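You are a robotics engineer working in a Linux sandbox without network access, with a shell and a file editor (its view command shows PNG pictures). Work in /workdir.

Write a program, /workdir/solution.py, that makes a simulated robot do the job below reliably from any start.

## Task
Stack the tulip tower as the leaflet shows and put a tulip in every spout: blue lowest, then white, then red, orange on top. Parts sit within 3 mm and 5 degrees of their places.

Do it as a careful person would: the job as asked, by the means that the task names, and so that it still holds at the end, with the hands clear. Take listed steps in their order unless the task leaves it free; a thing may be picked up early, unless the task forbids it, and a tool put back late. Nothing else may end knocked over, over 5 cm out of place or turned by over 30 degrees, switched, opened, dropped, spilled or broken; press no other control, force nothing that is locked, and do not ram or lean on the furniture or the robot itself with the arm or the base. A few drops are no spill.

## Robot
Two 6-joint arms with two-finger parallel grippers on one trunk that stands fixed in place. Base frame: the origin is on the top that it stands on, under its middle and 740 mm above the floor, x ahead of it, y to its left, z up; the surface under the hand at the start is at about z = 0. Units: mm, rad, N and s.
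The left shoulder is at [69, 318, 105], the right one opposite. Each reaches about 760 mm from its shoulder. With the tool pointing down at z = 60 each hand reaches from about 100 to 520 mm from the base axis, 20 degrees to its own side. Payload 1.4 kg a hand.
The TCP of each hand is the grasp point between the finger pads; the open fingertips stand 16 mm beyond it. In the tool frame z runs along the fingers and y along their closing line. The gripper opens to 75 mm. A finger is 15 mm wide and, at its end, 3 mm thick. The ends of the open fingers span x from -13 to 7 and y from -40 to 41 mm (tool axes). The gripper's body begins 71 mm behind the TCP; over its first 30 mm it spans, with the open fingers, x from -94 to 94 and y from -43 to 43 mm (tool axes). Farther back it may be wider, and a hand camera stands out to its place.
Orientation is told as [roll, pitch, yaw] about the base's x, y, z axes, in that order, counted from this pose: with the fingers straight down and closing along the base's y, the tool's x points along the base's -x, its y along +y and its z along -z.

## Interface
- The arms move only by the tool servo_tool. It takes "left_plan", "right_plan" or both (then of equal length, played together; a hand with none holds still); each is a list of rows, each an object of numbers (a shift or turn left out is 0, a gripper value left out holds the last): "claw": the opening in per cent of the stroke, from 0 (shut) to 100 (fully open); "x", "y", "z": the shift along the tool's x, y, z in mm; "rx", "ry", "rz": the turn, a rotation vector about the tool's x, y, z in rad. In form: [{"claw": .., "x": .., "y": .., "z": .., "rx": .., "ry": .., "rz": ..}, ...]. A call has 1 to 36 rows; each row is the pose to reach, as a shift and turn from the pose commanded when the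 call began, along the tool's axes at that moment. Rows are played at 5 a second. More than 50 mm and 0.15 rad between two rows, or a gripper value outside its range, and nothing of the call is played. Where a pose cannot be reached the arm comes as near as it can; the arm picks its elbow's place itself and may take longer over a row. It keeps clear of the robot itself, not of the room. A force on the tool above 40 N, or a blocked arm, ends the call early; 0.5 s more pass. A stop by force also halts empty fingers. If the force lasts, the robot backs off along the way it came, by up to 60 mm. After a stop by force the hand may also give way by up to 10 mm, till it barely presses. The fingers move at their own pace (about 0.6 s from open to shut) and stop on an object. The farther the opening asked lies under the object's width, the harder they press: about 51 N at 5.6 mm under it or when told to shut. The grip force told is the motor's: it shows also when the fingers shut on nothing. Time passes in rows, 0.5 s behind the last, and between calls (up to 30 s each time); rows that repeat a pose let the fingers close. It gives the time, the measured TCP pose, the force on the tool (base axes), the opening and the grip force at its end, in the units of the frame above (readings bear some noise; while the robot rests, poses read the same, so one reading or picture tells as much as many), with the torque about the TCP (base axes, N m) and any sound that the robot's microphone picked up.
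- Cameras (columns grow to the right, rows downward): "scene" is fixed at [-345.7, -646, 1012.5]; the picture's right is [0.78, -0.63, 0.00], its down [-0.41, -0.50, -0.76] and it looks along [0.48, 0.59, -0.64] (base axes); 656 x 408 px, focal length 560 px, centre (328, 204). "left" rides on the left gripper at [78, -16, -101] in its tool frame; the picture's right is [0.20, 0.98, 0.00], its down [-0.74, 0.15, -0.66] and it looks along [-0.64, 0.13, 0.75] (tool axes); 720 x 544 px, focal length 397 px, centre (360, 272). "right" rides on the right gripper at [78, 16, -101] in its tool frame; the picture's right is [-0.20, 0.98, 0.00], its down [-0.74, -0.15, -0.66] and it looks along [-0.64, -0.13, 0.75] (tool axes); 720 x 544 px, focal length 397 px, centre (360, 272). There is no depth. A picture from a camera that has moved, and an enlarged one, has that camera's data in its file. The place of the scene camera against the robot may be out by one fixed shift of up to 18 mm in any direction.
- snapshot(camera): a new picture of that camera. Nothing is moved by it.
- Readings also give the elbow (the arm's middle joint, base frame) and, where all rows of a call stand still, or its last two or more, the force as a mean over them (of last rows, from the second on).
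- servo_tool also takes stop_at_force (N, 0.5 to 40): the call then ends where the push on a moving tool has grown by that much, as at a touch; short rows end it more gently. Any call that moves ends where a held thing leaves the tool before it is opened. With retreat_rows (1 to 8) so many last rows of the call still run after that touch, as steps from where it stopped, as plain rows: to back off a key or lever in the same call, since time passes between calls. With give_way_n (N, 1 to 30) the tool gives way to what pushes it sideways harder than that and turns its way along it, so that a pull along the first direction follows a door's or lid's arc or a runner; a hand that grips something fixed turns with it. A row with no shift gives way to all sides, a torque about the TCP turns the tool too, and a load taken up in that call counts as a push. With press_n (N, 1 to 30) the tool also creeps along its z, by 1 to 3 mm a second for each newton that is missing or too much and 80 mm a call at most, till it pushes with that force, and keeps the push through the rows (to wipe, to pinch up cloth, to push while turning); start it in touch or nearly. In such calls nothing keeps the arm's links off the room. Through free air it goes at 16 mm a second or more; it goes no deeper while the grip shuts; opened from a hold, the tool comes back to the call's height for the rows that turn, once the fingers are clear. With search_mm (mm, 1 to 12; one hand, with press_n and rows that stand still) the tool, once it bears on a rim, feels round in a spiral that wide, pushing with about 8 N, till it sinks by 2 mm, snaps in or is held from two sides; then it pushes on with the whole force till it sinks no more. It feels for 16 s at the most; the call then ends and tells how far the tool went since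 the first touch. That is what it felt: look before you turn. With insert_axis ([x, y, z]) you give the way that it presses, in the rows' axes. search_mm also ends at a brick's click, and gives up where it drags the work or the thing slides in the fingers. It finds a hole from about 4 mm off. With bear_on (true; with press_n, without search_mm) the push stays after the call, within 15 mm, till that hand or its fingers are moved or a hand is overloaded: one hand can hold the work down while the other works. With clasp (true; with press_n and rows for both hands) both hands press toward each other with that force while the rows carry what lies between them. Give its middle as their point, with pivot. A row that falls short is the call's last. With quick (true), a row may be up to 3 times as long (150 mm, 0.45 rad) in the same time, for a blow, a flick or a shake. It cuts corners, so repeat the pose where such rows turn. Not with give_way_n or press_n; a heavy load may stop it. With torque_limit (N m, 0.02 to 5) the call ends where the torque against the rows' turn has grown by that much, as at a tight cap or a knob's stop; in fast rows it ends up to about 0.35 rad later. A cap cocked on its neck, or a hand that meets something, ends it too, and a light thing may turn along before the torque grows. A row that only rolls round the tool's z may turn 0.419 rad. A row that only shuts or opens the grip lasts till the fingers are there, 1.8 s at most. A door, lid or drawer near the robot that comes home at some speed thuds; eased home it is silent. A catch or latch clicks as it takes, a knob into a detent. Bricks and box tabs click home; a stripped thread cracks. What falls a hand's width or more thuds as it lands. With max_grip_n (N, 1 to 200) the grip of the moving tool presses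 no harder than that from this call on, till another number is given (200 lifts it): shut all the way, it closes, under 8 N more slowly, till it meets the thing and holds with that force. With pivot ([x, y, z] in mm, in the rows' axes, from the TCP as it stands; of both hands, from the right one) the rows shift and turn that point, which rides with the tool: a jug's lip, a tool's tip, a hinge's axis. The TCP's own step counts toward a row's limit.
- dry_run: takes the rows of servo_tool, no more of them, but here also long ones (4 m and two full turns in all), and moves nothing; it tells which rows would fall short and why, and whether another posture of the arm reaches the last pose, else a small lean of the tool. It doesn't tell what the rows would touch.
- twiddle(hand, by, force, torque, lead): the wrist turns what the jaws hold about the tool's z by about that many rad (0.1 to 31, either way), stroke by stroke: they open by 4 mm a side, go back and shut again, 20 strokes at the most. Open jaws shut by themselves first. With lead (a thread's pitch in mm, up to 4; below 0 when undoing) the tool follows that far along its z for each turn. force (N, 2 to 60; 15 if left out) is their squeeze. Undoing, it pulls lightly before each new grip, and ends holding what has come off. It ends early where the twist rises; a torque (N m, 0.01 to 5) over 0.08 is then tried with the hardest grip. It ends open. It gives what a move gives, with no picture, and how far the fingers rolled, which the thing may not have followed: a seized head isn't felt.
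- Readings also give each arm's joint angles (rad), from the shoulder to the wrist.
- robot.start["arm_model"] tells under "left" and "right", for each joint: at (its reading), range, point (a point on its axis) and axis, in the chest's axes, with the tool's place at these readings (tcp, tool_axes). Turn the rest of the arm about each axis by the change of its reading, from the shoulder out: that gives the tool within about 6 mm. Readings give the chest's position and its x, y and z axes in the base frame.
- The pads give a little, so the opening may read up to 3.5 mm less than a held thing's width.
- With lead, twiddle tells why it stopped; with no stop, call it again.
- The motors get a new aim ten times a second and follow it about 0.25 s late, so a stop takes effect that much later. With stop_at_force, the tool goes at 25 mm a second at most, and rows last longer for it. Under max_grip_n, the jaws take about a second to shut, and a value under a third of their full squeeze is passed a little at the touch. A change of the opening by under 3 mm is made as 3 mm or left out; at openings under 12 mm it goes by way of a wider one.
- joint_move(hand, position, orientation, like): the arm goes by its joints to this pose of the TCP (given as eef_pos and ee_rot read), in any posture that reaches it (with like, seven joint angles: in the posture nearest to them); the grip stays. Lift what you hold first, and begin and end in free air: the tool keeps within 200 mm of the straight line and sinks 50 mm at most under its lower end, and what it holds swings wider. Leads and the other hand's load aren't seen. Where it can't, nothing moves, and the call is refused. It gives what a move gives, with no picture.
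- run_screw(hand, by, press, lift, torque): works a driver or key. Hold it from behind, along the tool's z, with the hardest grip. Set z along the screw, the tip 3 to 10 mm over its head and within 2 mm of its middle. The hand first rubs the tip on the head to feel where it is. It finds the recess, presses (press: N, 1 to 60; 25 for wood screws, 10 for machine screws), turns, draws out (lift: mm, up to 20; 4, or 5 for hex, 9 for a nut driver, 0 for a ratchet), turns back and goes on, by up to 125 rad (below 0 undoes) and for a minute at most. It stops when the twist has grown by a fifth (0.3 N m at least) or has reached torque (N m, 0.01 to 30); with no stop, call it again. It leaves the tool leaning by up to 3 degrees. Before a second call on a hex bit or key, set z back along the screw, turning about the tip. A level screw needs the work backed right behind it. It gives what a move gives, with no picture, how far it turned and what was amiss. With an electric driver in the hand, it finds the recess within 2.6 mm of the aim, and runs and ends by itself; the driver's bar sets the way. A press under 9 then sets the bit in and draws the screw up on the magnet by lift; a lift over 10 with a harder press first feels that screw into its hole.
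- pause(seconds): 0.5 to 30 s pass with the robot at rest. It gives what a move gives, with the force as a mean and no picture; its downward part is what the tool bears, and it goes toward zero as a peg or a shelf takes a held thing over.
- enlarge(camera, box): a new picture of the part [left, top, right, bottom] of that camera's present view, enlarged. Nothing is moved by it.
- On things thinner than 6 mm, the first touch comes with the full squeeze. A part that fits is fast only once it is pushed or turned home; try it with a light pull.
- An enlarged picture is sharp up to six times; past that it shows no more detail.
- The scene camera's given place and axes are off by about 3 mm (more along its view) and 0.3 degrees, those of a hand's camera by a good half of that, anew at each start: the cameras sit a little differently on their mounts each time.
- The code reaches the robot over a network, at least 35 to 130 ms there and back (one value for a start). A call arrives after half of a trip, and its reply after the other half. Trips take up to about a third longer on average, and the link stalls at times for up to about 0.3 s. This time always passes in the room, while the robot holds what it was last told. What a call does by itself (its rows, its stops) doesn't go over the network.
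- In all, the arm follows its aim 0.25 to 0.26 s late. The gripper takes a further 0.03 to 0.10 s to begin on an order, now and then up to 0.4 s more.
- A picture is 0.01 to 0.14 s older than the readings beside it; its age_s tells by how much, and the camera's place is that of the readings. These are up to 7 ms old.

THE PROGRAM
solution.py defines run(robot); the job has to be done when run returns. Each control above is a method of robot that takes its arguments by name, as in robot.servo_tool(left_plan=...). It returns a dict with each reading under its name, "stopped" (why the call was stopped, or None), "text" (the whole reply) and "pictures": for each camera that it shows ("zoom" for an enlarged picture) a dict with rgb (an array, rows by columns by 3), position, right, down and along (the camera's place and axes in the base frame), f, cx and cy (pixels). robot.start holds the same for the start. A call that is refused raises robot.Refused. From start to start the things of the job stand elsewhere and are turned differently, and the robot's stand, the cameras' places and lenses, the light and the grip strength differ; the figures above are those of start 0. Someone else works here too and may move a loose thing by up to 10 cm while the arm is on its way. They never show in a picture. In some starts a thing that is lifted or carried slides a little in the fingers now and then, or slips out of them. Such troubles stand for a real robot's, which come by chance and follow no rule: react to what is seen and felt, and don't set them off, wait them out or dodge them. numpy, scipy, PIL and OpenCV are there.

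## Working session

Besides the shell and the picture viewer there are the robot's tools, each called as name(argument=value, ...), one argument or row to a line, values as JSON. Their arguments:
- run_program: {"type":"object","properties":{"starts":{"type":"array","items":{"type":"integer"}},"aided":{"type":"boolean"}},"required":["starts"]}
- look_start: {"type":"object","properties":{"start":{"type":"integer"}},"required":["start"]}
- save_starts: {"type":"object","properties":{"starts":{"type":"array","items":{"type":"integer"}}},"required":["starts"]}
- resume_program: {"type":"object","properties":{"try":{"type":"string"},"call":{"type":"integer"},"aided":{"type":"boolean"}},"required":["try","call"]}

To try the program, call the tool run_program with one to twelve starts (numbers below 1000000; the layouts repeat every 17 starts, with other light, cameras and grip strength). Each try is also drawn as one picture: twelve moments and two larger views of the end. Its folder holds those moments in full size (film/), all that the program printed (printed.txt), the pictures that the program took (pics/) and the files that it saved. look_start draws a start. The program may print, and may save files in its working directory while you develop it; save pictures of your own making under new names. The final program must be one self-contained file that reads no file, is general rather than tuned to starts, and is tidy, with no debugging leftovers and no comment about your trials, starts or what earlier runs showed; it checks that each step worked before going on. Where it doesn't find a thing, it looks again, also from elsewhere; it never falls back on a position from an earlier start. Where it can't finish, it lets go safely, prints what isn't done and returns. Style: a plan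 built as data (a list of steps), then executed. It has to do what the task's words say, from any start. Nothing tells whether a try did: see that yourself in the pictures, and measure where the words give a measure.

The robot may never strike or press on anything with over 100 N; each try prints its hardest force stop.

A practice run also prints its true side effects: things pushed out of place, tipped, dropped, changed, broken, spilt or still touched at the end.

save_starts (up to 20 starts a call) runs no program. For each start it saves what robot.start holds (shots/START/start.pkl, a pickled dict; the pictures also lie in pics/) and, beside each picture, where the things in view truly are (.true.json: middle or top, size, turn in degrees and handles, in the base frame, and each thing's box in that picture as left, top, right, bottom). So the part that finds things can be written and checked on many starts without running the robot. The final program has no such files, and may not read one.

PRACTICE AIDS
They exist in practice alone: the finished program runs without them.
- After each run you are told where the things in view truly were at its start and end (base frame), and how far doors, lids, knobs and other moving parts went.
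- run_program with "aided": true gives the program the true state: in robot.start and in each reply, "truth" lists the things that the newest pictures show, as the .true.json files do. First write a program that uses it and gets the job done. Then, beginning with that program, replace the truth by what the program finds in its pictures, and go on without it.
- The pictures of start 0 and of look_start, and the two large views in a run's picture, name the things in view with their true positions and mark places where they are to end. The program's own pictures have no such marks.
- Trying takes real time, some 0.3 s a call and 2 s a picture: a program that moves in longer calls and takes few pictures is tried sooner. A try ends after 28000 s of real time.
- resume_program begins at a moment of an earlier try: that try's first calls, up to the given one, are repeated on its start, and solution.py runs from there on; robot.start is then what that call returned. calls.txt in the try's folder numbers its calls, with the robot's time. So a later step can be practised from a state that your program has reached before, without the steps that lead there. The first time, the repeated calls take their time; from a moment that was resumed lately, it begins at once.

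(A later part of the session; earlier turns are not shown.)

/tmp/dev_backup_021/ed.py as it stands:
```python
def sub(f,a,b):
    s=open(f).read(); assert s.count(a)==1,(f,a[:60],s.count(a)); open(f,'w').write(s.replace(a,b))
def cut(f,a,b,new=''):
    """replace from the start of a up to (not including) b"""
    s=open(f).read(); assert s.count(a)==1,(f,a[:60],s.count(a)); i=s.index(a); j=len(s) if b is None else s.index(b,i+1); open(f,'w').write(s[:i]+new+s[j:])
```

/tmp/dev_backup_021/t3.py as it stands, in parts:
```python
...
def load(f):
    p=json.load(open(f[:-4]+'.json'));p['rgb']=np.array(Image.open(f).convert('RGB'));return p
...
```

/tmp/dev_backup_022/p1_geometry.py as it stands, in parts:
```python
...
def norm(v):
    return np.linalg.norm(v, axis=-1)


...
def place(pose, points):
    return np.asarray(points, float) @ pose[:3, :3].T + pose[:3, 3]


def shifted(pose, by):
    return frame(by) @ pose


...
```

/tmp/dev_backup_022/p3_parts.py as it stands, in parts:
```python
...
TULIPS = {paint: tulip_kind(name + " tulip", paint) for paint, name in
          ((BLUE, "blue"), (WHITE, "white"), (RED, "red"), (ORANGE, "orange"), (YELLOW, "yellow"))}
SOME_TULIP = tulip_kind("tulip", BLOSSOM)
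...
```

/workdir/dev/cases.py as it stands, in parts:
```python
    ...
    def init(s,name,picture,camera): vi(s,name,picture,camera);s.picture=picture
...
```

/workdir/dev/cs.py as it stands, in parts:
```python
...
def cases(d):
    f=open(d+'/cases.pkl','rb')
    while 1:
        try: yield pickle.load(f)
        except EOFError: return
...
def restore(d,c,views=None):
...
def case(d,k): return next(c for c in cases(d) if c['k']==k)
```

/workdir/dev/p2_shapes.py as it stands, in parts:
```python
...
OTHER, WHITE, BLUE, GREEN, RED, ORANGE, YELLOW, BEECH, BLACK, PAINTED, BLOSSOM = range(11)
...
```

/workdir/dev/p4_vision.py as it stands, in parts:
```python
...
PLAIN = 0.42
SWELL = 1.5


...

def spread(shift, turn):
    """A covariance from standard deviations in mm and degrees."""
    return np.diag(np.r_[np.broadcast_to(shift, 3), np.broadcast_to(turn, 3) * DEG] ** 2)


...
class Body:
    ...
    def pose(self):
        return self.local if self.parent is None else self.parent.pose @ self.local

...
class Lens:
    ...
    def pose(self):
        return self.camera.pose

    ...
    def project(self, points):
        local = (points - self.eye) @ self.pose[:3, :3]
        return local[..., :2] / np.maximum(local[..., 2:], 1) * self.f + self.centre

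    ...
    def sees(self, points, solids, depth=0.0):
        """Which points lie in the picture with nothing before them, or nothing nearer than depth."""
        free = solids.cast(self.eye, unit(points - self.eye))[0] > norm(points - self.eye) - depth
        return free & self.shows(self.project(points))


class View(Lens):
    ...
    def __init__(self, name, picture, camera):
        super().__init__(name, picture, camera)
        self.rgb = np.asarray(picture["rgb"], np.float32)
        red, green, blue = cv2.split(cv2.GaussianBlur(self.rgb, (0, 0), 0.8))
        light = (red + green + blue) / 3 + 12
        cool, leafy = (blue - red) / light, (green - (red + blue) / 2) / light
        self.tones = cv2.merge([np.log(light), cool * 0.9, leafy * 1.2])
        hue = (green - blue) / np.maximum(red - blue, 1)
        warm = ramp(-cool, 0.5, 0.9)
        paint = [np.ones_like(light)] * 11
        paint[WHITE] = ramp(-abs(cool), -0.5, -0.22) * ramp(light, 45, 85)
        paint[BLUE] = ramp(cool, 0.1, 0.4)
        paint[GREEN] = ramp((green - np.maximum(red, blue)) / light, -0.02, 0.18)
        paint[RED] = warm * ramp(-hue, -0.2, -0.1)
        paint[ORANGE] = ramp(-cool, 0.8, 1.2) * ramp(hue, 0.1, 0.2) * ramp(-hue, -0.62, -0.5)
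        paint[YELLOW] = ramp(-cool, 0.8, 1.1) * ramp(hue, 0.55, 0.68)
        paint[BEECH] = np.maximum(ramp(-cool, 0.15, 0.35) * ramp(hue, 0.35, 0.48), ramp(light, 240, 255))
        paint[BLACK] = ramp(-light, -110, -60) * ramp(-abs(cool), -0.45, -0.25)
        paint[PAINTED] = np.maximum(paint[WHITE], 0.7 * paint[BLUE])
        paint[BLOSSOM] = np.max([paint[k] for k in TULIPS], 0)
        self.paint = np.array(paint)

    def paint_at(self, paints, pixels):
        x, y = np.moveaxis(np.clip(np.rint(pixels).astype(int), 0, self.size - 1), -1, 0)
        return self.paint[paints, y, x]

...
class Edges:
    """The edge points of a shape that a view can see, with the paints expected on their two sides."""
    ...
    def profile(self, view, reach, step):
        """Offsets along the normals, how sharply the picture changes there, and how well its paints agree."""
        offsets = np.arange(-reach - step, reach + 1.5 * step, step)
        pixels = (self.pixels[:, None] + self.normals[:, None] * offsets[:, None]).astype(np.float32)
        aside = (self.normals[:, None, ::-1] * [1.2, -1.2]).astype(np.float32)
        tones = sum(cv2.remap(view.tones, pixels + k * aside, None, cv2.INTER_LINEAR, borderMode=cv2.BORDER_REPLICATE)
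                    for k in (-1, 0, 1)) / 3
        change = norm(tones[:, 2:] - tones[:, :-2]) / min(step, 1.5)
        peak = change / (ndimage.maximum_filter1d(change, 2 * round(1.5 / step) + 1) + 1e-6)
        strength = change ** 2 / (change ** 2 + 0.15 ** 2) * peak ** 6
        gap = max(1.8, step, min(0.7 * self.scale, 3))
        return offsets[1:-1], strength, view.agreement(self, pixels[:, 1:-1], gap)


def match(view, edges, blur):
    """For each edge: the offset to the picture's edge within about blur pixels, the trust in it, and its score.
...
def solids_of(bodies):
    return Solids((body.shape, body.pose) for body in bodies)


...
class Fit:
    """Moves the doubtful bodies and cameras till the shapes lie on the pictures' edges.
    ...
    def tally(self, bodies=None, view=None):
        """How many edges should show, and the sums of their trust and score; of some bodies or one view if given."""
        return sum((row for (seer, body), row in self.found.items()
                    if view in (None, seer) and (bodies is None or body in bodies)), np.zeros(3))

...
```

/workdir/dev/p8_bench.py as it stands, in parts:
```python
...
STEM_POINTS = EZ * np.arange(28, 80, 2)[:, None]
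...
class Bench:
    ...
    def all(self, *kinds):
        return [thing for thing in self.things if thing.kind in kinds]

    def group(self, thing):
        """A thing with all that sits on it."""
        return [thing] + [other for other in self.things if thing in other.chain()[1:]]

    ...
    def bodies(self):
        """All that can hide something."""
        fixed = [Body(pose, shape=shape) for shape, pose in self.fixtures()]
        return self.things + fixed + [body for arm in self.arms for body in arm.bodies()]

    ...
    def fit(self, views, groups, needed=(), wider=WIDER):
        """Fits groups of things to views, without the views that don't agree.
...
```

```bash
cd /workdir/dev; cat > k4.py <<'E'
import pickle,numpy as np
np.set_printoptions(precision=2,suppress=True,linewidth=200)
R=pickle.load(open('/tmp/k3a.pkl','rb'))+pickle.load(open('/tmp/k3b.pkl','rb'))
ramp=lambda v,a,b:np.clip((v-a)/(b-a),0,1)
def old(S):
    r,g,b=np.moveaxis(S,-1,0);l=(r+g+b)/3+12;return ramp((g-np.maximum(r,b))/l,-.02,.18)
def gr(S):
    r,g,b=np.moveaxis(S,-1,0);l=(r+g+b)/3+12;return (g-np.maximum(r,b))/l,(g-(r+b)/2)/l,np.log(l)
for run in dict.fromkeys(r[0] for r in R):
  for cam in ('scene','left','right'):
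    rows=[r for r in R if r[0]==run and r[2]==cam and len(r[5])>9]
    P=[r for r in rows if r[3]!='non'];N=[r for r in rows if r[3]=='non']
    if not P or not N: continue
    f=lambda X,k,q:np.percentile([np.median(gr(r[5][:,5:10])[k].max(1)) for r in X],q)
    print(run[4:],cam[0],len(P),'old',np.percentile([old(r[5][:,7]).mean() for r in P],[0,5,50]),'g-max',f(P,0,[0,5,50]),'leafy',f(P,1,[0,5,50]),'| N',len(N),f(N,0,[50,90,100]),f(N,1,[50,90,100]))
E
python k4.py
```

```text
start14 s 4 old [0.09 0.21 0.94] g-max [0.35 0.35 0.45] leafy [0.61 0.62 0.69] | N 1 [-0.04 -0.04 -0.04] [0.02 0.02 0.02]
start14 l 31 old [0.47 0.53 0.96] g-max [0.29 0.43 0.7 ] leafy [0.49 0.65 0.84] | N 3 [-0.13  0.37  0.49] [-0.02  0.6   0.75]
start14 r 42 old [0.   0.   0.82] g-max [-1.3  -0.22  0.34] leafy [-0.56 -0.04  0.61] | N 18 [-0.23 -0.06 -0.03] [-0.01  0.01  0.03]
start15 s 17 old [0.04 0.39 0.95] g-max [0.55 0.56 0.73] leafy [0.75 0.75 0.88] | N 11 [-0.13 -0.07 -0.07] [0.06 0.07 0.08]
start15 l 102 old [0.   0.63 1.  ] g-max [-0.11  0.36  0.73] leafy [0.08 0.6  0.89] | N 28 [-0.28  0.82  0.87] [0.   0.94 1.  ]
start15 r 37 old [0.67 0.93 1.  ] g-max [0.65 0.71 0.76] leafy [0.79 0.82 0.91] | N 37 [-0.18  0.83  0.88] [0.03 0.93 0.98]
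start18 l 62 old [0.08 0.24 0.94] g-max [-0.13 -0.02  0.62] leafy [0.01 0.11 0.77] | N 16 [-0.32 -0.19 -0.17] [-0.05  0.01  0.02]
start18 r 83 old [0.   0.24 0.99] g-max [-0.11  0.2   0.6 ] leafy [0.03 0.51 0.79] | N 34 [-0.13 -0.09 -0.07] [0.01 0.02 0.04]
start24 l 125 old [0.41 0.61 1.  ] g-max [0.29 0.64 0.75] leafy [0.5  0.79 0.91] | N 42 [-0.3  -0.05  0.68] [0.02 0.08 0.83]
start24 r 46 old [0.03 0.51 0.99] g-max [-0.23  0.36  0.68] leafy [0.16 0.61 0.9 ] | N 46 [-0.28  0.    0.3 ] [0.01 0.18 0.54]
start39 s 4 old [1. 1. 1.] g-max [0.85 0.85 0.86] leafy [0.99 0.99 1.01] | N 4 [-0.39 -0.32 -0.29] [-0.03  0.02  0.02]
start39 l 49 old [0.3  0.43 0.98] g-max [0.4  0.52 0.73] leafy [0.67 0.7  0.88] | N 12 [-0.32 -0.28 -0.22] [-0.02  0.02  0.03]
start39 r 62 old [0.35 0.86 1.  ] g-max [0.26 0.64 0.78] leafy [0.51 0.77 0.92] | N 20 [-0.22 -0.09  0.66] [0.02 0.04 0.81]
start12 l 57 old [0.   0.04 0.99] g-max [0.15 0.2  0.53] leafy [0.48 0.53 0.77] | N 13 [-0.29 -0.09 -0.08] [0.01 0.04 0.05]
start12 r 44 old [0.   0.63 0.94] g-max [-0.69  0.31  0.59] leafy [-0.28  0.52  0.81] | N 29 [-0.36 -0.15 -0.14] [-0.09  0.    0.22]
start6 s 2 old [0.54 0.55 0.58] g-max [0.43 0.43 0.45] leafy [0.72 0.73 0.75] | N 6 [-0.11 -0.06 -0.03] [0.05 0.06 0.07]
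start6 l 43 old [0.4  0.77 1.  ] g-max [0.34 0.39 0.64] leafy [0.61 0.67 0.85] | N 20 [-0.36 -0.11 -0.06] [-0.01  0.02  0.04]
start6 r 50 old [0.11 0.8  1.  ] g-max [0.12 0.47 0.61] leafy [0.22 0.72 0.84] | N 22 [-0.07  0.11  0.62] [0.01 0.21 0.78]
start8 l 62 old [0.   0.2  0.96] g-max [-1.33 -0.13  0.67] leafy [-0.62  0.06  0.87] | N 26 [-0.22 -0.09 -0.06] [0.   0.05 0.06]
start8 r 86 old [0.   0.38 0.98] g-max [-1.66  0.12  0.65] leafy [-0.76  0.31  0.83] | N 46 [-0.18 -0.08 -0.06] [-0.01  0.03  0.37]
start0 s 13 old [0.89 0.9  1.  ] g-max [0.82 0.82 0.9 ] leafy [0.96 0.98 1.02] | N 17 [-0.32 -0.25 -0.24] [0.04 0.06 0.06]
start0 l 52 old [0.3  0.41 1.  ] g-max [0.22 0.46 0.73] leafy [0.6 0.7 0.9] | N 15 [-0.26 -0.07 -0.02] [0.03 0.06 0.06]
start0 r 48 old [0.   0.33 0.97] g-max [-0.6   0.05  0.65] leafy [-0.1   0.35  0.87] | N 46 [-0.32 -0.15  0.08] [-0.01  0.05  0.34]
start27 s 3 old [0.35 0.38 0.69] g-max [0.53 0.53 0.57] leafy [0.72 0.73 0.82] | N 1 [-0.12 -0.12 -0.12] [0.03 0.03 0.03]
start27 l 38 old [0.   0.   0.73] g-max [-1.95 -0.36  0.63] leafy [-0.94  0.21  0.86] | N 18 [-0.4  -0.18 -0.12] [-0.02  0.03  0.05]
start27 r 94 old [0.   0.   0.96] g-max [-2.06  0.09  0.58] leafy [-1.    0.29  0.82] | N 41 [-0.3  -0.08  0.12] [-0.01  0.07  0.45]
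start28 l 85 old [0.   0.17 0.97] g-max [-0.08  0.18  0.68] leafy [0.15 0.4  0.86] | N 21 [-0.34 -0.17  0.09] [0.03 0.08 0.35]
start28 r 72 old [0.08 0.22 1.  ] g-max [-1.81  0.39  0.68] leafy [-0.88  0.64  0.87] | N 37 [-0.3  -0.13 -0.05] [0.02 0.06 0.1 ]
start38 s 10 old [0.42 0.55 1.  ] g-max [0.65 0.67 0.73] leafy [0.86 0.87 0.92] | N 14 [-0.45 -0.33 -0.26] [-0.06  0.01  0.03]
start38 l 63 old [0.36 0.43 1.  ] g-max [-0.01  0.43  0.71] leafy [0.41 0.7  0.88] | N 19 [-0.32 -0.1  -0.08] [-0.    0.01  0.03]
start38 r 64 old [0.   0.29 0.96] g-max [-0.11  0.04  0.68] leafy [0.12 0.19 0.85] | N 46 [-0.24 -0.07  0.77] [-0.04  0.01  0.9 ]
start47 s 2 old [0.64 0.65 0.82] g-max [0.57 0.59 0.68] leafy [0.76 0.77 0.85] | N 10 [-0.31 -0.23 -0.21] [0.01 0.03 0.03]
start47 l 64 old [0.13 0.26 1.  ] g-max [0.48 0.53 0.68] leafy [0.69 0.73 0.84] | N 22 [-0.31 -0.17  0.74] [-0.02  0.03  0.86]
start47 r 61 old [0.5  0.73 1.  ] g-max [0.47 0.53 0.74] leafy [0.6  0.69 0.87] | N 34 [-0.29 -0.08  0.28] [-0.02  0.03  0.49]
start67 s 8 old [1. 1. 1.] g-max [0.72 0.77 0.87] leafy [0.79 0.84 1.  ] | N 8 [-0.39 -0.31 -0.17] [-0. -0.  0.]
start67 l 29 old [0.37 0.65 1.  ] g-max [0.38 0.4  0.66] leafy [0.66 0.67 0.87] | N 19 [-0.3   0.55  0.61] [0.02 0.76 0.83]
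start67 r 44 old [0.   0.29 0.96] g-max [-0.86  0.39  0.58] leafy [-0.34  0.55  0.8 ] | N 12 [-0.42  0.61  0.67] [-0.06  0.85  0.87]
start2 l 41 old [0.34 0.83 1.  ] g-max [0.55 0.61 0.79] leafy [0.73 0.75 0.92] | N 24 [-0.27 -0.09  0.84] [-0.    0.16  0.96]
start2 r 56 old [0.13 0.23 0.95] g-max [-0.2   0.03  0.62] leafy [0.2  0.3  0.85] | N 39 [-0.21 -0.09  0.64] [-0.01  0.04  0.78]
start3 l 60 old [0.33 0.83 1.  ] g-max [0.28 0.45 0.78] leafy [0.49 0.66 0.92] | N 22 [-0.24 -0.17  0.32] [0.04 0.07 0.56]
start3 r 56 old [0.   0.26 0.95] g-max [-1.85  0.08  0.58] leafy [-0.9   0.44  0.8 ] | N 31 [-0.27 -0.15  0.19] [0.   0.06 0.53]
start7 s 3 old [0.37 0.4  0.64] g-max [0.52 0.52 0.55] leafy [0.75 0.75 0.77] | N 3 [-0.05  0.34  0.44] [0.01 0.58 0.72]
start7 l 122 old [0.   0.66 0.98] g-max [-0.73  0.53  0.8 ] leafy [-0.15  0.72  0.93] | N 43 [-0.25  0.29  0.77] [-0.    0.49  0.92]
start7 r 90 old [0.15 0.57 1.  ] g-max [-0.03  0.48  0.74] leafy [0.46 0.68 0.92] | N 95 [-0.19  0.15  0.81] [0.01 0.32 0.98]
start9 s 1 old [1. 1. 1.] g-max [0.49 0.49 0.49] leafy [0.74 0.74 0.74] | N 1 [-0.3 -0.3 -0.3] [0.05 0.05 0.05]
start9 l 49 old [0.25 0.66 1.  ] g-max [-0.04  0.62  0.74] leafy [0.03 0.79 0.89] | N 22 [-0.27 -0.22 -0.04] [0.04 0.06 0.06]
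start9 r 69 old [0.   0.43 1.  ] g-max [-1.16  0.01  0.65] leafy [-0.53  0.15  0.81] | N 37 [-0.17  0.02  0.6 ] [0.03 0.14 0.81]
```

```bash
cd /workdir/dev; cat > k5.py <<'E'
from cs import *
import sys
d=sys.argv[1]
for k in map(int,sys.argv[2:]):
    c=case(d,k);b,views,groups,needed=restore(d,c);b.surveyed=k>20
    r=b.fit(views,groups,needed);solids=solids_of(b.bodies())
    for t in b.all(SOME_TULIP):
        if t.parent is not needed[0]: continue
        for v in r.views:
            p=place(t.pose,STEM_POINTS);p=p[v.sees(p,solids,9)];px=v.project(p)
            print(k,t.pose[:3,3].round(),v.name,len(p),v.paint_at(GREEN,px).round(1),v.paint_at(BLACK,px).mean().round(1) if len(p) else '',px[[0,-1]].round().tolist() if len(p) else '')
E
python k5.py ../runs/023_start15 7 122 133 2>&1 | cut -c1-250
```

```text
7 [252. 415.   8.] left 12 [0.  0.  0.  0.  0.  0.  0.1 0.2 0.  0.  0.  0. ] 0.0 [[509.0, 108.0], [519.0, 99.0]]
7 [252. 415.   8.] scene 0 []  
7 [215. 443.   8.] left 0 []  
7 [215. 443.   8.] scene 0 []  
7 [178. 470.   9.] left 0 []  
7 [178. 470.   9.] scene 3 [1. 1. 1.] 0.1 [[380.0, 244.0], [380.0, 239.0]]
7 [142. 498.   9.] left 16 [0. 0. 0. 0. 0. 0. 0. 0. 0. 0. 0. 0. 0. 0. 0. 0.] 0.0 [[439.0, 307.0], [442.0, 320.0]]
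7 [142. 498.   9.] scene 24 [0. 0. 0. 0. 0. 0. 0. 0. 0. 0. 0. 0. 0. 0. 0. 0. 0. 0. 0. 0. 0. 0. 0. 0.] 0.1 [[422.0, 300.0], [425.0, 251.0]]
7 [279. 452.   8.] left 0 []  
7 [279. 452.   8.] scene 10 [1. 1. 1. 1. 1. 1. 1. 1. 1. 1.] 0.2 [[246.0, 171.0], [244.0, 153.0]]
7 [243. 479.   8.] left 0 []  
7 [243. 479.   8.] scene 17 [1. 1. 1. 1. 1. 1. 1. 1. 1. 1. 1. 1. 1. 1. 1. 1. 1.] 0.3 [[279.0, 222.0], [276.0, 189.0]]
7 [206. 507.   8.] left 0 []  
7 [206. 507.   8.] scene 13 [1.  1.  1.  1.  1.  1.  1.  1.  1.  0.8 0.  0.  0. ] 0.3 [[315.0, 276.0], [314.0, 252.0]]
7 [170. 535.   9.] left 0 []  
7 [170. 535.   9.] scene 24 [1. 1. 1. 1. 1. 1. 1. 1. 1. 1. 1. 1. 1. 1. 1. 1. 1. 1. 1. 1. 1. 1. 1. 1.] 0.5 [[354.0, 336.0], [354.0, 286.0]]
122 [343.  24.   8.] left 21 [0. 0. 0. 0. 0. 0. 0. 0. 0. 0. 0. 0. 0. 0. 0. 0. 0. 0. 0. 0. 0.] 0.0 [[592.0, 120.0], [596.0, 99.0]]
122 [343.  24.   8.] scene 20 [0.  0.  0.  0.  0.  0.  0.  0.  0.  0.3 0.9 0.1 0.  0.  0.  0.  0.  0.  0.  0. ] 0.0 [[444.0, 247.0], [446.0, 179.0]]
122 [382.  49.   8.] left 21 [0. 0. 0. 0. 0. 0. 0. 0. 0. 0. 0. 0. 0. 0. 0. 0. 0. 0. 0. 0. 0.] 0.0 [[541.0, 135.0], [540.0, 117.0]]
122 [382.  49.   8.] scene 5 [0. 0. 0. 0. 0.] 0.0 [[373.0, 254.0], [373.0, 243.0]]
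122 [421.  74.   8.] left 21 [0. 0. 0. 0. 0. 0. 0. 0. 0. 0. 0. 0. 0. 0. 0. 0. 0. 0. 0. 0. 0.] 0.0 [[495.0, 149.0], [490.0, 133.0]]
122 [421.  74.   8.] scene 0 []  
122 [460.  98.   8.] left 21 [0.  0.  0.1 0.1 0.  0.5 0.  0.  0.4 0.  0.  0.  0.  0.  0.  0.  0.  0.  0.  0.  0. ] 0.0 [[453.0, 162.0], [444.0, 148.0]]
122 [460.  98.   8.] scene 8 [0.5 0.1 0.  0.  0.  0.  0.  0. ] 0.0 [[227.0, 233.0], [225.0, 214.0]]
122 [368. -14.   8.] left 23 [0. 0. 0. 0. 0. 0. 0. 0. 0. 0. 0. 0. 0. 0. 0. 0. 0. 0. 0. 0. 0. 0. 0.] 0.0 [[582.0, 78.0], [585.0, 51.0]]
122 [368. -14.   8.] scene 17 [0. 0. 0. 0. 0. 0. 0. 0. 0. 0. 0. 0. 0. 0. 0. 0. 0.] 0.0 [[430.0, 209.0], [431.0, 167.0]]
122 [407.  10.   8.] left 12 [0. 0. 0. 0. 0. 0. 0. 0. 0. 0. 0. 0.] 0.0 [[532.0, 84.0], [531.0, 71.0]]
122 [407.  10.   8.] scene 5 [0. 0. 0. 0. 0.] 0.0 [[361.0, 192.0], [361.0, 181.0]]
122 [446.  35.   8.] left 11 [0.9 0.6 0.6 1.  1.  0.6 0.1 0.4 0.  0.  0. ] 0.0 [[484.0, 99.0], [481.0, 89.0]]
122 [446.  35.   8.] scene 0 []  
122 [485.  59.   8.] left 23 [0. 0. 0. 0. 0. 0. 0. 0. 0. 0. 0. 0. 0. 0. 0. 0. 0. 0. 0. 0. 0. 0. 0.] 0.0 [[446.0, 125.0], [436.0, 106.0]]
122 [485.  59.   8.] scene 7 [0. 0. 0. 0. 0. 0. 0.] 0.0 [[221.0, 226.0], [220.0, 211.0]]
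133 [343.  24.   8.] left 21 [0. 0. 0. 0. 0. 0. 0. 0. 0. 0. 0. 0. 0. 0. 0. 0. 0. 0. 0. 0. 0.] 0.0 [[588.0, 124.0], [592.0, 104.0]]
133 [343.  24.   8.] scene 19 [0.  0.  0.  0.  0.  0.  0.  0.  0.  0.4 0.  0.  0.  0.  0.  0.  0.  0.  0. ] 0.0 [[444.0, 247.0], [446.0, 179.0]]
133 [382.  49.   8.] left 21 [0. 0. 0. 0. 0. 0. 0. 0. 0. 0. 0. 0. 0. 0. 0. 0. 0. 0. 0. 0. 0.] 0.0 [[538.0, 139.0], [537.0, 121.0]]
133 [382.  49.   8.] scene 5 [0. 0. 0. 0. 0.] 0.0 [[373.0, 254.0], [373.0, 243.0]]
133 [421.  74.   8.] left 21 [0. 0. 0. 0. 0. 0. 0. 0. 0. 0. 0. 0. 0. 0. 0. 0. 0. 0. 0. 0. 0.] 0.0 [[492.0, 153.0], [487.0, 137.0]]
133 [421.  74.   8.] scene 0 []  
133 [460.  98.   8.] left 21 [0.  0.7 0.7 0.4 1.  0.  0.4 1.  0.  0.5 0.  0.  0.  0.  0.  0.  0.  0.  0.  0.  0. ] 0.0 [[450.0, 165.0], [442.0, 151.0]]
133 [460.  98.   8.] scene 8 [0.5 0.  0.  0.  0.  0.  0.  0. ] 0.0 [[227.0, 233.0], [225.0, 214.0]]
133 [368. -14.   8.] left 23 [0. 0. 0. 0. 0. 0. 0. 0. 0. 0. 0. 0. 0. 0. 0. 0. 0. 0. 0. 0. 0. 0. 0.] 0.0 [[578.0, 83.0], [581.0, 57.0]]
133 [368. -14.   8.] scene 17 [0. 0. 0. 0. 0. 0. 0. 0. 0. 0. 0. 0. 0. 0. 0. 0. 0.] 0.0 [[430.0, 209.0], [431.0, 167.0]]
133 [407.  10.   8.] left 11 [0. 0. 0. 0. 0. 0. 0. 0. 0. 0. 0.] 0.0 [[529.0, 88.0], [528.0, 77.0]]
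133 [407.  10.   8.] scene 5 [0. 0. 0. 0. 0.] 0.0 [[361.0, 192.0], [361.0, 181.0]]
133 [446.  35.   8.] left 10 [0.1 0.9 0.9 0.6 1.  0.9 0.5 0.1 0.2 0. ] 0.0 [[482.0, 103.0], [479.0, 94.0]]
133 [446.  35.   8.] scene 0 []  
133 [485.  59.   8.] left 23 [0. 0. 0. 0. 0. 0. 0. 0. 0. 0. 0. 0. 0. 0. 0. 0. 0. 0. 0. 0. 0. 0. 0.] 0.0 [[444.0, 128.0], [434.0, 109.0]]
133 [485.  59.   8.] scene 7 [0. 0. 0. 0. 0. 0. 0.] 0.1 [[221.0, 226.0], [220.0, 210.0]]
```

```bash
cd /workdir/dev; cat > k6.py <<'E'
from cs import *
from PIL import Image
d='../runs/023_start15';out=[]
for k,box in((7,(470,50,590,150)),(122,(400,100,520,200))):
    c=case(d,k);b,views,groups,needed=restore(d,c);v=views[0]
    out.append(np.asarray(Image.fromarray(v.rgb.astype(np.uint8)).crop(box).resize((720,600),Image.NEAREST)))
print(views[0].rgb[155,449],views[0].rgb[160,452])
Image.fromarray(np.hstack(out)).save('/tmp/m.png')
E
python k6.py
```

```text
[56. 54. 15.] [38. 40.  3.]
```

View /tmp/m.png

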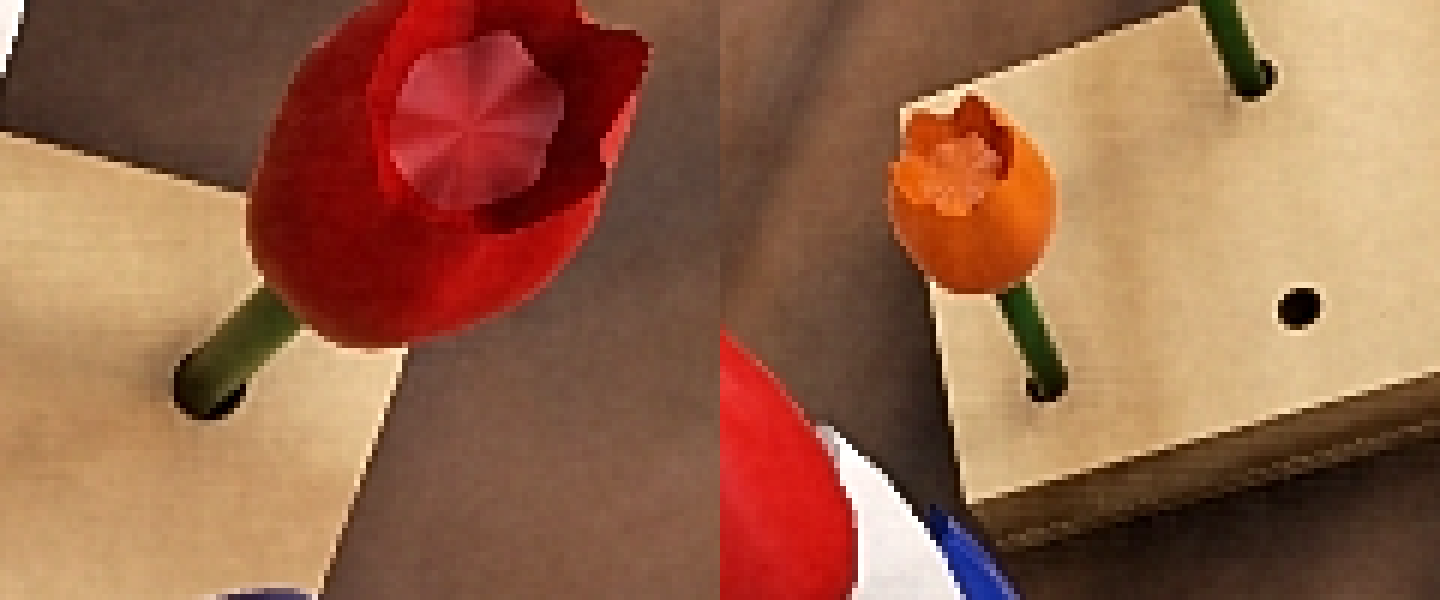

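```bash
cd /workdir/dev; cat > k7.py <<'E'
from dv import *
import pickle,collections
np.set_printoptions(precision=2,suppress=True,linewidth=200)
R=pickle.load(open('/tmp/k3a.pkl','rb'))+pickle.load(open('/tmp/k3b.pkl','rb'))
def paints(S):
    red,green,blue=np.moveaxis(S,-1,0)
    light = (red + green + blue) / 3 + 12
    cool, leafy = (blue - red) / light, (green - (red + blue) / 2) / light
    hue = (green - blue) / np.maximum(red - blue, 1)
    warm = ramp(-cool, 0.5, 0.9)
    p={}
    p[WHITE] = ramp(-abs(cool), -0.5, -0.22) * ramp(light, 45, 85)
    p[BLUE] = ramp(cool, 0.1, 0.4)
    p[GREEN] = ramp((green - np.maximum(red, blue)) / light, -0.02, 0.18)
    p['g2']=ramp(leafy,.1,.25)*ramp((green-red)/light,-.18,-.06)
    p[RED] = warm * ramp(-hue, -0.2, -0.1)
    p[ORANGE] = ramp(-cool, 0.8, 1.2) * ramp(hue, 0.1, 0.2) * ramp(-hue, -0.62, -0.5)
    p[YELLOW] = ramp(-cool, 0.8, 1.1) * ramp(hue, 0.55, 0.68)
    p[BLACK] = ramp(-light, -110, -60) * ramp(-abs(cool), -0.45, -0.25)
    return p
G=collections.defaultdict(list)
for r in R:
    if r[0]=='023_start15' and r[3]=='non' and (norm(r[4][:2]-(252,415))<9 or norm(r[4][:2]-(460,98))<9): continue
    if r[0]=='022_start67' or r[0]=='021_start7': continue
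    G[r[0],r[1],tuple(r[4].round(0))].append(r)
names={k:TULIPS[k].name[:3] for k in TULIPS}
def decide(rs,key,w,lo,hi,veto,need):
    S=np.concatenate([r[5] for r in rs]);B=np.concatenate([r[6] for r in rs])
    p=paints(S);g=p[key][:,7-w:8+w].max(1);k=p[BLACK][:,7];g=g[(k<.5)|(g>.5)]
    p=paints(B);V=np.array([p[k] for k in TULIPS]);V=V[:,(p[BLACK]<.5)|(V.max(0,initial=0)>.5)]
    col=None
    if V.shape[1]>24:
        s,b=np.sort(V.mean(1))[-2:]
        if b>max(.4,3*s): col=list(TULIPS)[V.mean(1).argmax()]
    if len(g)>need and g.mean()<lo and not (veto and col not in (None,WHITE)): return 'non'
    if col is not None and len(g)>need and g.mean()>hi: return names[col]
    return '?'
for cfg in [(GREEN,0,.25,.25,0,9),('g2',0,.25,.25,0,9),('g2',2,.25,.25,0,9),('g2',3,.25,.5,0,9),('g2',3,.2,.5,1,9),('g2',3,.15,.6,1,9),('g2',2,.15,.6,1,9),('g2',3,.15,.6,1,12)]:
    C=collections.Counter();bad=[]
    for key,rs in G.items():
        t=rs[0][3];o=decide(rs,*cfg);kind='ok' if o==t else '?' if o=='?' else 'lost' if o=='non' else 'ghost' if t=='non' else 'wrong'
        C[('N' if t=='non' else 'P'),kind]+=1
        if kind in('lost','ghost','wrong'): bad.append((key[0][4:],key[1],t,o,int(rs[0][8])))
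    print(cfg,sorted(C.items()));print('    ',bad[:14])
E
python k7.py
```

```text
(3, 0, 0.25, 0.25, 0, 9) [(('N', '?'), 857), (('N', 'ghost'), 5), (('N', 'ok'), 908), (('P', '?'), 2312), (('P', 'lost'), 87), (('P', 'ok'), 1113), (('P', 'wrong'), 1)]
     [('start14', 17, 'red', 'non', 76), ('start14', 17, 'whi', 'non', 74), ('start14', 93, 'red', 'non', 44), ('start14', 93, 'ora', 'non', 53), ('start14', 101, 'yel', 'non', 54), ('start14', 101, 'ora', 'non', 54), ('start14', 101, 'whi', 'non', 42), ('start14', 104, 'red', 'non', 38), ('start14', 104, 'whi', 'non', 37), ('start14', 108, 'ora', 'non', 60), ('start14', 113, 'red', 'non', 44), ('start14', 113, 'ora', 'non', 52), ('start15', 36, 'red', 'non', 80), ('start15', 45, 'ora', 'non', 57)]
('g2', 0, 0.25, 0.25, 0, 9) [(('N', '?'), 861), (('N', 'ghost'), 7), (('N', 'ok'), 902), (('P', '?'), 2323), (('P', 'lost'), 51), (('P', 'ok'), 1138), (('P', 'wrong'), 1)]
     [('start14', 17, 'red', 'non', 76), ('start14', 17, 'whi', 'non', 74), ('start14', 93, 'ora', 'non', 53), ('start14', 101, 'yel', 'non', 54), ('start14', 101, 'ora', 'non', 54), ('start14', 104, 'whi', 'non', 37), ('start14', 108, 'ora', 'non', 60), ('start14', 113, 'ora', 'non', 52), ('start15', 36, 'red', 'non', 80), ('start15', 45, 'ora', 'non', 57), ('start18', 54, 'red', 'non', 36), ('start18', 55, 'red', 'non', 44), ('start18', 61, 'blu', 'non', 43), ('start24', 104, 'yel', 'non', 81)]
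('g2', 2, 0.25, 0.25, 0, 9) [(('N', '?'), 897), (('N', 'ghost'), 14), (('N', 'ok'), 859), (('P', '?'), 2330), (('P', 'lost'), 18), (('P', 'ok'), 1162), (('P', 'wrong'), 3)]
     [('start14', 17, 'red', 'non', 76), ('start14', 17, 'whi', 'non', 74), ('start14', 93, 'ora', 'non', 53), ('start14', 101, 'yel', 'non', 54), ('start15', 36, 'red', 'non', 80), ('start15', 78, 'non', 'red', 53), ('start24', 91, 'non', 'red', 57), ('start24', 92, 'non', 'red', 72), ('start24', 117, 'non', 'red', 70), ('start24', 143, 'non', 'yel', 83), ('start24', 144, 'non', 'yel', 66), ('start12', 48, 'ora', 'non', 72), ('start12', 101, 'non', 'ora', 66), ('start8', 37, 'yel', 'non', 76)]
('g2', 3, 0.25, 0.5, 0, 9) [(('N', '?'), 935), (('N', 'ghost'), 12), (('N', 'ok'), 823), (('P', '?'), 2342), (('P', 'lost'), 15), (('P', 'ok'), 1153), (('P', 'wrong'), 3)]
     [('start14', 17, 'red', 'non', 76), ('start14', 17, 'whi', 'non', 74), ('start14', 101, 'yel', 'non', 54), ('start15', 36, 'red', 'non', 80), ('start24', 91, 'non', 'red', 57), ('start24', 92, 'non', 'red', 72), ('start24', 117, 'non', 'red', 70), ('start24', 118, 'non', 'red', 59), ('start24', 143, 'non', 'yel', 83), ('start24', 144, 'non', 'yel', 66), ('start12', 48, 'ora', 'non', 72), ('start8', 37, 'yel', 'non', 76), ('start8', 80, 'yel', 'non', 55), ('start8', 81, 'yel', 'non', 55)]
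('g2', 3, 0.2, 0.5, 1, 9) [(('N', '?'), 965), (('N', 'ghost'), 12), (('N', 'ok'), 793), (('P', '?'), 2348), (('P', 'lost'), 9), (('P', 'ok'), 1153), (('P', 'wrong'), 3)]
     [('start14', 17, 'red', 'non', 76), ('start14', 17, 'whi', 'non', 74), ('start14', 101, 'yel', 'non', 54), ('start15', 36, 'red', 'non', 80), ('start24', 91, 'non', 'red', 57), ('start24', 92, 'non', 'red', 72), ('start24', 117, 'non', 'red', 70), ('start24', 118, 'non', 'red', 59), ('start24', 143, 'non', 'yel', 83), ('start24', 144, 'non', 'yel', 66), ('start12', 48, 'ora', 'non', 72), ('start8', 37, 'yel', 'non', 76), ('start8', 84, 'whi', 'red', 71), ('start0', 66, 'ora', 'red', 53)]
('g2', 3, 0.15, 0.6, 1, 9) [(('N', '?'), 977), (('N', 'ghost'), 11), (('N', 'ok'), 782), (('P', '?'), 2353), (('P', 'lost'), 9), (('P', 'ok'), 1148), (('P', 'wrong'), 3)]
     [('start14', 17, 'red', 'non', 76), ('start14', 17, 'whi', 'non', 74), ('start14', 101, 'yel', 'non', 54), ('start15', 36, 'red', 'non', 80), ('start24', 91, 'non', 'red', 57), ('start24', 92, 'non', 'red', 72), ('start24', 117, 'non', 'red', 70), ('start24', 118, 'non', 'red', 59), ('start24', 143, 'non', 'yel', 83), ('start24', 144, 'non', 'yel', 66), ('start12', 48, 'ora', 'non', 72), ('start8', 37, 'yel', 'non', 76), ('start8', 84, 'whi', 'red', 71), ('start0', 66, 'ora', 'red', 53)]
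('g2', 2, 0.15, 0.6, 1, 9) [(('N', '?'), 953), (('N', 'ghost'), 6), (('N', 'ok'), 811), (('P', '?'), 2356), (('P', 'lost'), 9), (('P', 'ok'), 1145), (('P', 'wrong'), 3)]
     [('start14', 17, 'red', 'non', 76), ('start14', 17, 'whi', 'non', 74), ('start14', 101, 'yel', 'non', 54), ('start15', 36, 'red', 'non', 80), ('start24', 117, 'non', 'red', 70), ('start24', 144, 'non', 'yel', 66), ('start12', 48, 'ora', 'non', 72), ('start8', 37, 'yel', 'non', 76), ('start8', 84, 'whi', 'red', 71), ('start0', 66, 'ora', 'red', 53), ('start27', 46, 'ora', 'non', 59), ('start27', 47, 'ora', 'non', 66), ('start27', 63, 'whi', 'ora', 82), ('start27', 81, 'non', 'whi', 76)]
('g2', 3, 0.15, 0.6, 1, 12) [(('N', '?'), 1033), (('N', 'ghost'), 11), (('N', 'ok'), 726), (('P', '?'), 2410), (('P', 'lost'), 6), (('P', 'ok'), 1095), (('P', 'wrong'), 2)]
     [('start14', 17, 'red', 'non', 76), ('start14', 17, 'whi', 'non', 74), ('start15', 36, 'red', 'non', 80), ('start24', 91, 'non', 'red', 57), ('start24', 92, 'non', 'red', 72), ('start24', 117, 'non', 'red', 70), ('start24', 118, 'non', 'red', 59), ('start24', 143, 'non', 'yel', 83), ('start24', 144, 'non', 'yel', 66), ('start8', 37, 'yel', 'non', 76), ('start8', 84, 'whi', 'red', 71), ('start0', 119, 'non', 'yel', 80), ('start27', 46, 'ora', 'non', 59), ('start27', 63, 'whi', 'ora', 82)]
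```

```bash
cd /workdir/dev; cp -r /workdir/dev /tmp/dev_backup_023; cat dv.py ed.py; grep -n "tones\|GREEN" p[0-9]*.py; cat p4b_finding.py
```

```text
import glob,pickle,json,time,sys
from PIL import Image
for f in sorted(glob.glob('/workdir/dev/p[0-9]*_*.py'),key=lambda f:f.replace('_','!')): exec(compile(open(f).read(),f,'exec'))
np.set_printoptions(precision=2,suppress=True,linewidth=200)
def draw(view,items,others=(),sc=1,gain=1):
    im=cv2.resize(np.clip(view.rgb*gain,0,255).astype(np.uint8),None,fx=sc,fy=sc,interpolation=cv2.INTER_CUBIC)
    S=Solids(list(items)+list(others))
    for sh,po in items:
        e=Edges(view,sh,po,S,3000)
        for p,w in zip(e.pixels,e.weights):
            cv2.circle(im,tuple(np.rint(((p+.5)*sc-.5)*16).astype(int)),12,(0,255,0) if w>.5 else (255,0,255),-1,cv2.LINE_AA,4)
    return im
def sheet(ims,out='/tmp/a.png',cols=3,scale=1):
    ims=[cv2.resize(i,None,fx=scale,fy=scale,interpolation=cv2.INTER_AREA) for i in ims]
    h=max(i.shape[0] for i in ims);w=max(i.shape[1] for i in ims);rows=(len(ims)+cols-1)//cols
    W=np.zeros((h*rows,w*cols,3),np.uint8)
    for k,i in enumerate(ims): W[k//cols*h:k//cols*h+i.shape[0],k%cols*w:k%cols*w+i.shape[1]]=i
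    Image.fromarray(W).save(out)

def wire(view,items,im=None,gain=1):
    im=np.clip(255*(view.rgb/255)**gain,0,255).astype(np.uint8).copy() if im is None else im
    for sh,po in items:
        for c in sh.corners:
            P=place(po,c)
            if ((P-view.eye)@view.pose[:3,2]).min()<5: continue
            cv2.polylines(im,[cv2.convexHull(np.rint(view.project(P)).astype(np.int32))],True,(0,255,0),1)
    return im
def loadpic(f):
    p=json.load(open(f[:-4]+'.json'));p['rgb']=np.array(Image.open(f).convert('RGB'));return p
def fixed(p,name='scene'): return View(name,p,Body(camera_pose(p)))
def sub(f,a,b):
    s=open(f).read(); assert s.count(a)==1,(f,a[:60],s.count(a)); open(f,'w').write(s.replace(a,b))
def cut(f,a,b,new=''):
    """replace from the start of a up to (not including) b"""
    s=open(f).read(); assert s.count(a)==1,(f,a[:60],s.count(a)); i=s.index(a); j=len(s) if b is None else s.index(b,i+1); open(f,'w').write(s[:i]+new+s[j:])
p2_shapes.py:5:OTHER, WHITE, BLUE, GREEN, RED, ORANGE, YELLOW, BEECH, BLACK, PAINTED, BLOSSOM = range(11)
p3_parts.py:61:    shape.lathe(np.eye(4), [(0, 1.4, GREEN), (1.6, 2.7, GREEN), (83, 2.7, GREEN)], [(0, 1.2)])
p3_parts.py:138:    return Kind(name, shape, (paint, GREEN), 72, resting_poses(shape, 82)[:1], 23, grips, SPOUT_DEPTH)
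p4_vision.py:110:        self.tones = cv2.merge([np.log(light), cool * 0.9, leafy * 1.2])
p4_vision.py:116:        paint[GREEN] = ramp((green - np.maximum(red, blue)) / light, -0.02, 0.18)
p4_vision.py:185:        tones = sum(cv2.remap(view.tones, pixels + k * aside, None, cv2.INTER_LINEAR, borderMode=cv2.BORDER_REPLICATE)
p4_vision.py:187:        change = norm(tones[:, 2:] - tones[:, :-2]) / min(step, 1.5)
p8_bench.py:247:        solids, paints = solids_of(self.bodies()), np.array([*TULIPS, GREEN, BLACK])


# ---------------------------------------------------------------- vision: finding things on the table

@dataclass(eq=False)
class Thing(Body):
    """A body of a kind. If it is seated, seat is that seat on the parent, and rest how it should lie there."""
    kind: Kind = None
    seat: np.ndarray = None
    rest: np.ndarray = None

    def become(self, other):
        vars(self).update(vars(other))

    def loosen(self):
        """Allows for what may have changed since it was last seen."""
        if self.seat is None:
            self.doubt = self.doubt + self.play
        else:
            self.local, self.doubt = self.rest, self.play


def turned(doubt, pose):
    """A doubt in a pose's own axes, told in those of its parent."""
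    both = np.kron(np.eye(2), pose[:3, :3])
    return both @ doubt @ both.T


def seated(kind, parent, seat):
    """A thing in a seat of another; in a leaning seat it droops."""
    play = spread(0.5, (1.8, 1.8, 1)) if kind.is_tulip else spread((0.5, 0.5, 0.3), (0.25, 0.25, 1.2))
    rest = nudged(seat, np.r_[0, 0, 0, unit(np.cross(EZ, seat[:3, 2])) * DROOP], place(seat, 12 * EZ))
    return Thing(rest, turned(play, seat), kind.shape, 12 * EZ, parent, turned(play, seat), kind, seat, rest)


def table_doubt(thing, shift, turn):
    """The doubt about a thing that rests on the table."""
    upright = abs(thing.local[2, 2]) > 0.99
    doubt = spread((shift, shift, 0.3 if upright else 1.5), (0.1, 0.1, turn) if upright else (2, 2, turn))
    return doubt + spread((0, 0, 2), (0.3, 1.5, 0)) * (thing.shape is LEAFLET.shape)


def standing(kind, pose=np.eye(4), shift=2.0, turn=1.0):
    thing = Thing(pose, shape=kind.shape, kind=kind, play=spread((0.8, 0.8, 0), (0, 0, 0.4)))
    thing.doubt = table_doubt(thing, shift, turn)
    return thing


def whole(group):
    """The kind of the first of some things, with the others on it."""
    root, shape = group[0], Shape()
    if len(group) == 1:
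        return copy.copy(root.kind)
    for thing in group:
        shape.add(thing.shape, inv(root.pose) @ thing.pose)
    return Kind(root.kind.name, shape.done(), root.kind.telltales, 1)


def leads(view, kind, spots, known):
    """The spots at which a kind's telltale paints show outside the known bodies, best first and well apart."""
    mask = np.zeros(view.size[::-1], np.uint8)
    for body in known:
        for corners in body.shape.corners:
            points = place(body.pose, corners)
            if ((points - view.eye) @ view.pose[:3, 2]).min() > 5:
                cv2.fillConvexPoly(mask, cv2.convexHull(np.rint(view.project(points)).astype(np.int32)), 1)
    mask = cv2.dilate(mask, np.ones((5, 5), np.uint8))
    points = spots + EZ * (12 if kind.is_tulip else kind.shape.middle[2])
    points = points[view.shows(view.project(points))]
    pixels, covers = view.project(points), []
    for paint, share in itertools.product(kind.telltales, (0.4, 0.75)):
        half = share * kind.shape.reach * view.scale(points)[:, None]
        (x0, y0), (x1, y1) = (np.clip(np.rint(pixels + way * half), 0, view.size).astype(int).T for way in (-1, 1))
        total = cv2.integral(view.paint[paint] * (1 - mask))
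        covers.append((total[y1, x1] - total[y0, x1] - total[y1, x0] + total[y0, x0]) / (4 * half[:, 0] ** 2))
    strength, found = np.exp(np.log(np.maximum(covers, 0.0005)).mean(0)), []
    while len(points) and strength.max() > 0.012 and len(found) < 8:
        found.append(points[strength.argmax()] * (1, 1, 0))
        strength = strength * (norm(points - points[strength.argmax()]) > max(0.8 * kind.shape.reach, 50))
    return found


def guesses(view, kind, spot, rests):
    """Poses of a kind near a spot, each with how well it lies on the picture's paints."""
    for rest in rests:
        whole = 360 // kind.turns if abs(rest[2, 2]) > 0.99 else 360
        for yaw in np.arange(-30, 31, 10) if kind.shape is LEAFLET.shape else np.arange(0, whole, 15):
            pose = spin(EZ * yaw * DEG) @ rest
            middle = spot + place(pose, kind.shape.middle) * EZ
            pose = shifted(pose, middle - place(pose, kind.shape.middle))
            edges = Edges(view, kind.shape, pose, Solids([(kind.shape, pose)]), 110)
            if len(edges.points):
                shift, score = best_shifts(view, [edges], max(42, 0.55 * kind.shape.reach) * edges.scale)
                ray = view.rays(view.project(middle[None]) + shift)[0]
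                if ray[2] < -0.1:
                    yield score, shifted(pose, view.eye + ray * (middle - view.eye)[2] / ray[2] - middle)


def recognise(view, kinds, spot, known, fallen):
    """The share of edges that show, the kind and the pose of what fits best near a spot."""
    results, sight = [(0, None, None)], np.r_[unit(spot - view.eye), 0, 0, 0]
    for kind in kinds:
        options = guesses(view, kind, spot, kind.rests if fallen else kind.rests[:1])
        for _, pose in sorted(options, key=lambda option: -option[0])[:4 if fallen else 3]:
            trial, thing = view.at(view.pose), standing(kind, pose, 0.06 * kind.shape.reach, 8)
            trial.camera.pivot, trial.camera.doubt = np.zeros(3), np.outer(sight, sight) * 12 ** 2 + spread(0.01, 0.001)
            fit = Fit([(trial, [thing])], known, Search((1,), (8, 6, 4, 3, 2, 2)))
            count, trust, _ = fit.tally()
            results.append((trust / (count + 5) * ramp(count, 20, 80), kind, thing.pose))
    return max(results, key=lambda result: result[0])
```

```bash
cd /workdir/dev; export OMP_NUM_THREADS=1 OPENBLAS_NUM_THREADS=1; cat > e1.py <<'E'
from ed import *
f='p4_vision.py'
sub(f,'''def spread(shift, turn):''','''def tones(rgb):
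    """Brightness on a log scale, and the lead of blue over red and of green over both, as shares of it."""
    red, green, blue = np.moveaxis(rgb, -1, 0)
    light = (red + green + blue) / 3 + 12
    return np.array([np.log(light), (blue - red) / light, (green - (red + blue) / 2) / light])


def spread(shift, turn):''')
cut(f,'''        red, green, blue = cv2.split(''','''        hue = (green''','''        self.smooth = cv2.GaussianBlur(self.rgb, (0, 0), 0.8)
        (red, green, blue), (light, cool, leafy) = cv2.split(self.smooth), tones(self.smooth)
        light = np.exp(light)
''')
sub(f,'paint[GREEN] = ramp((green - np.maximum(red, blue)) / light, -0.02, 0.18)','paint[GREEN] = ramp(leafy, 0.1, 0.25) * ramp((green - red) / light, -0.18, -0.06)')
cut(f,'''        tones = sum(cv2.remap(''','''        strength = change ** 2''','''        rgb = sum(cv2.remap(view.smooth, pixels + k * aside, None, cv2.INTER_LINEAR, borderMode=cv2.BORDER_REPLICATE)
                  for k in (-1, 0, 1)) / 3
        tone = np.moveaxis(tones(rgb), 0, -1) * (1, 0.9, 1.2)
        change, steep = norm(tone[:, 2:] - tone[:, :-2]) / min(step, 1.5), norm(rgb[:, 2:] - rgb[:, :-2])
        steep = change ** (1 - MIX) * steep ** MIX
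        peak = steep / (ndimage.maximum_filter1d(steep, 2 * round(1.5 / step) + 1) + 1e-6)
''')
sub(f,'SWELL = 1.5','SWELL = 1.5\nMIX = 1.0')
E
PYTHONPATH=. python e1.py
cat > f6.py <<'E'
"""scores of true and displaced things under variants"""
from cs import *
import cs,dv,sys
made=[];init=Fit.__init__
def spy(f,*a): init(f,*a);made.append(f)
Fit.__init__=spy
R=[];rng=np.random.default_rng(1)
for d in sys.argv[3:]:
    for c in cases(d):
        if c['k']%int(sys.argv[2])!=3 or not c['ok'] or c['k']<12: continue
        views=None;ang=rng.uniform(0,6.3)
        for mix in (0,.6,1):
            dv.MIX=mix
            b,views,groups,needed=restore(d,c,views);b.surveyed=True;made.clear()
            b.fit(views,groups,needed,[]);f=made[0];b2=None
            solids=solids_of(f.bodies)
            for (v,t),row in f.found.items():
                if row[0]>45:
                    e=Edges(v,t.shape,t.pose,solids,200);g,tr,_=match(v,e,2);w=tr*e.weights
                    s=w*e.sided
                    R.append((mix,'P',d[-11:],c['k'],v.name,t.kind.name,row[0],row[2]/(row[0]+8),row[1]/(row[0]+5),(s@g)/(s.sum()+1e-9),np.sqrt(w@g**2/(w.sum()+1e-9)),e.scale))
            if needed and c['stack'][1]=='sight':
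                b,views,groups,needed=restore(d,c,views);b.surveyed=True;made.clear()
                t=needed[0];t.local=shifted(t.local,60*np.array([np.cos(ang),np.sin(ang),0]))
                b.fit(views,groups,needed,[]);f=made[0]
                for x in (b.group(t),):
                    row=f.tally(x,views[0])
                    if row[0]>45: R.append((mix,'N',d[-11:],c['k'],views[0].name,t.kind.name,row[0],row[2]/(row[0]+8),0,0,0,0))
pickle.dump(R,open(sys.argv[1],'wb'))
E
(python f6.py /tmp/f6a.pkl 7 ../runs/023_start{14,15,18,24,39,12} > /tmp/f6a.log 2>&1 &); timeout 570 python f6.py /tmp/f6b.pkl 7 ../runs/022_start{0,27,28,38,47} ../runs/021_start2; cat /tmp/f6a.log
```

```text
(no output)
```

```bash
cd /workdir/dev; sleep 20; cat > f6r.py <<'E'
import pickle,numpy as np
np.set_printoptions(precision=2,suppress=True,linewidth=200)
R=pickle.load(open('/tmp/f6a.pkl','rb'))+pickle.load(open('/tmp/f6b.pkl','rb'))
V=list(dict.fromkeys(r[0] for r in R))
for kind in ('tulip','holder','tier','spire','plinth'):
  for cam in (('left','right'),('scene',)):
    for m in V:
        P=np.array([r[6:] for r in R if r[0]==m and r[1]=='P' and kind in r[5] and r[4] in cam])
        print(kind,cam[0],m,len(P),'score',np.percentile(P[:,1],[1,5,25,50]),'low %.3f'%(P[:,1]<.42).mean(),'trust',np.percentile(P[:,2],[5,50]),'swell',np.percentile(P[:,3],[5,50,95]),'rms',np.percentile(P[:,4],[50,95]))
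for m in V:
    N=np.array([r[7] for r in R if r[0]==m and r[1]=='N']);print(m,len(N),np.percentile(N,[25,50,75,90,100]))
for run in dict.fromkeys(r[2] for r in R):
    for cam in ('left','right','scene'): print(run,cam,[np.percentile([r[7] for r in R if r[0]==m and r[1]=='P' and r[2]==run and r[4]==cam],[5,50]) for m in V])
E
python f6r.py
```

```text
Traceback (most recent call last):
  File "/workdir/dev/f6r.py", line 3, in <module>
    R=pickle.load(open('/tmp/f6a.pkl','rb'))+pickle.load(open('/tmp/f6b.pkl','rb'))
                  ~~~~^^^^^^^^^^^^^^^^^^^^^
FileNotFoundError: [Errno 2] No such file or directory: '/tmp/f6a.pkl'
```

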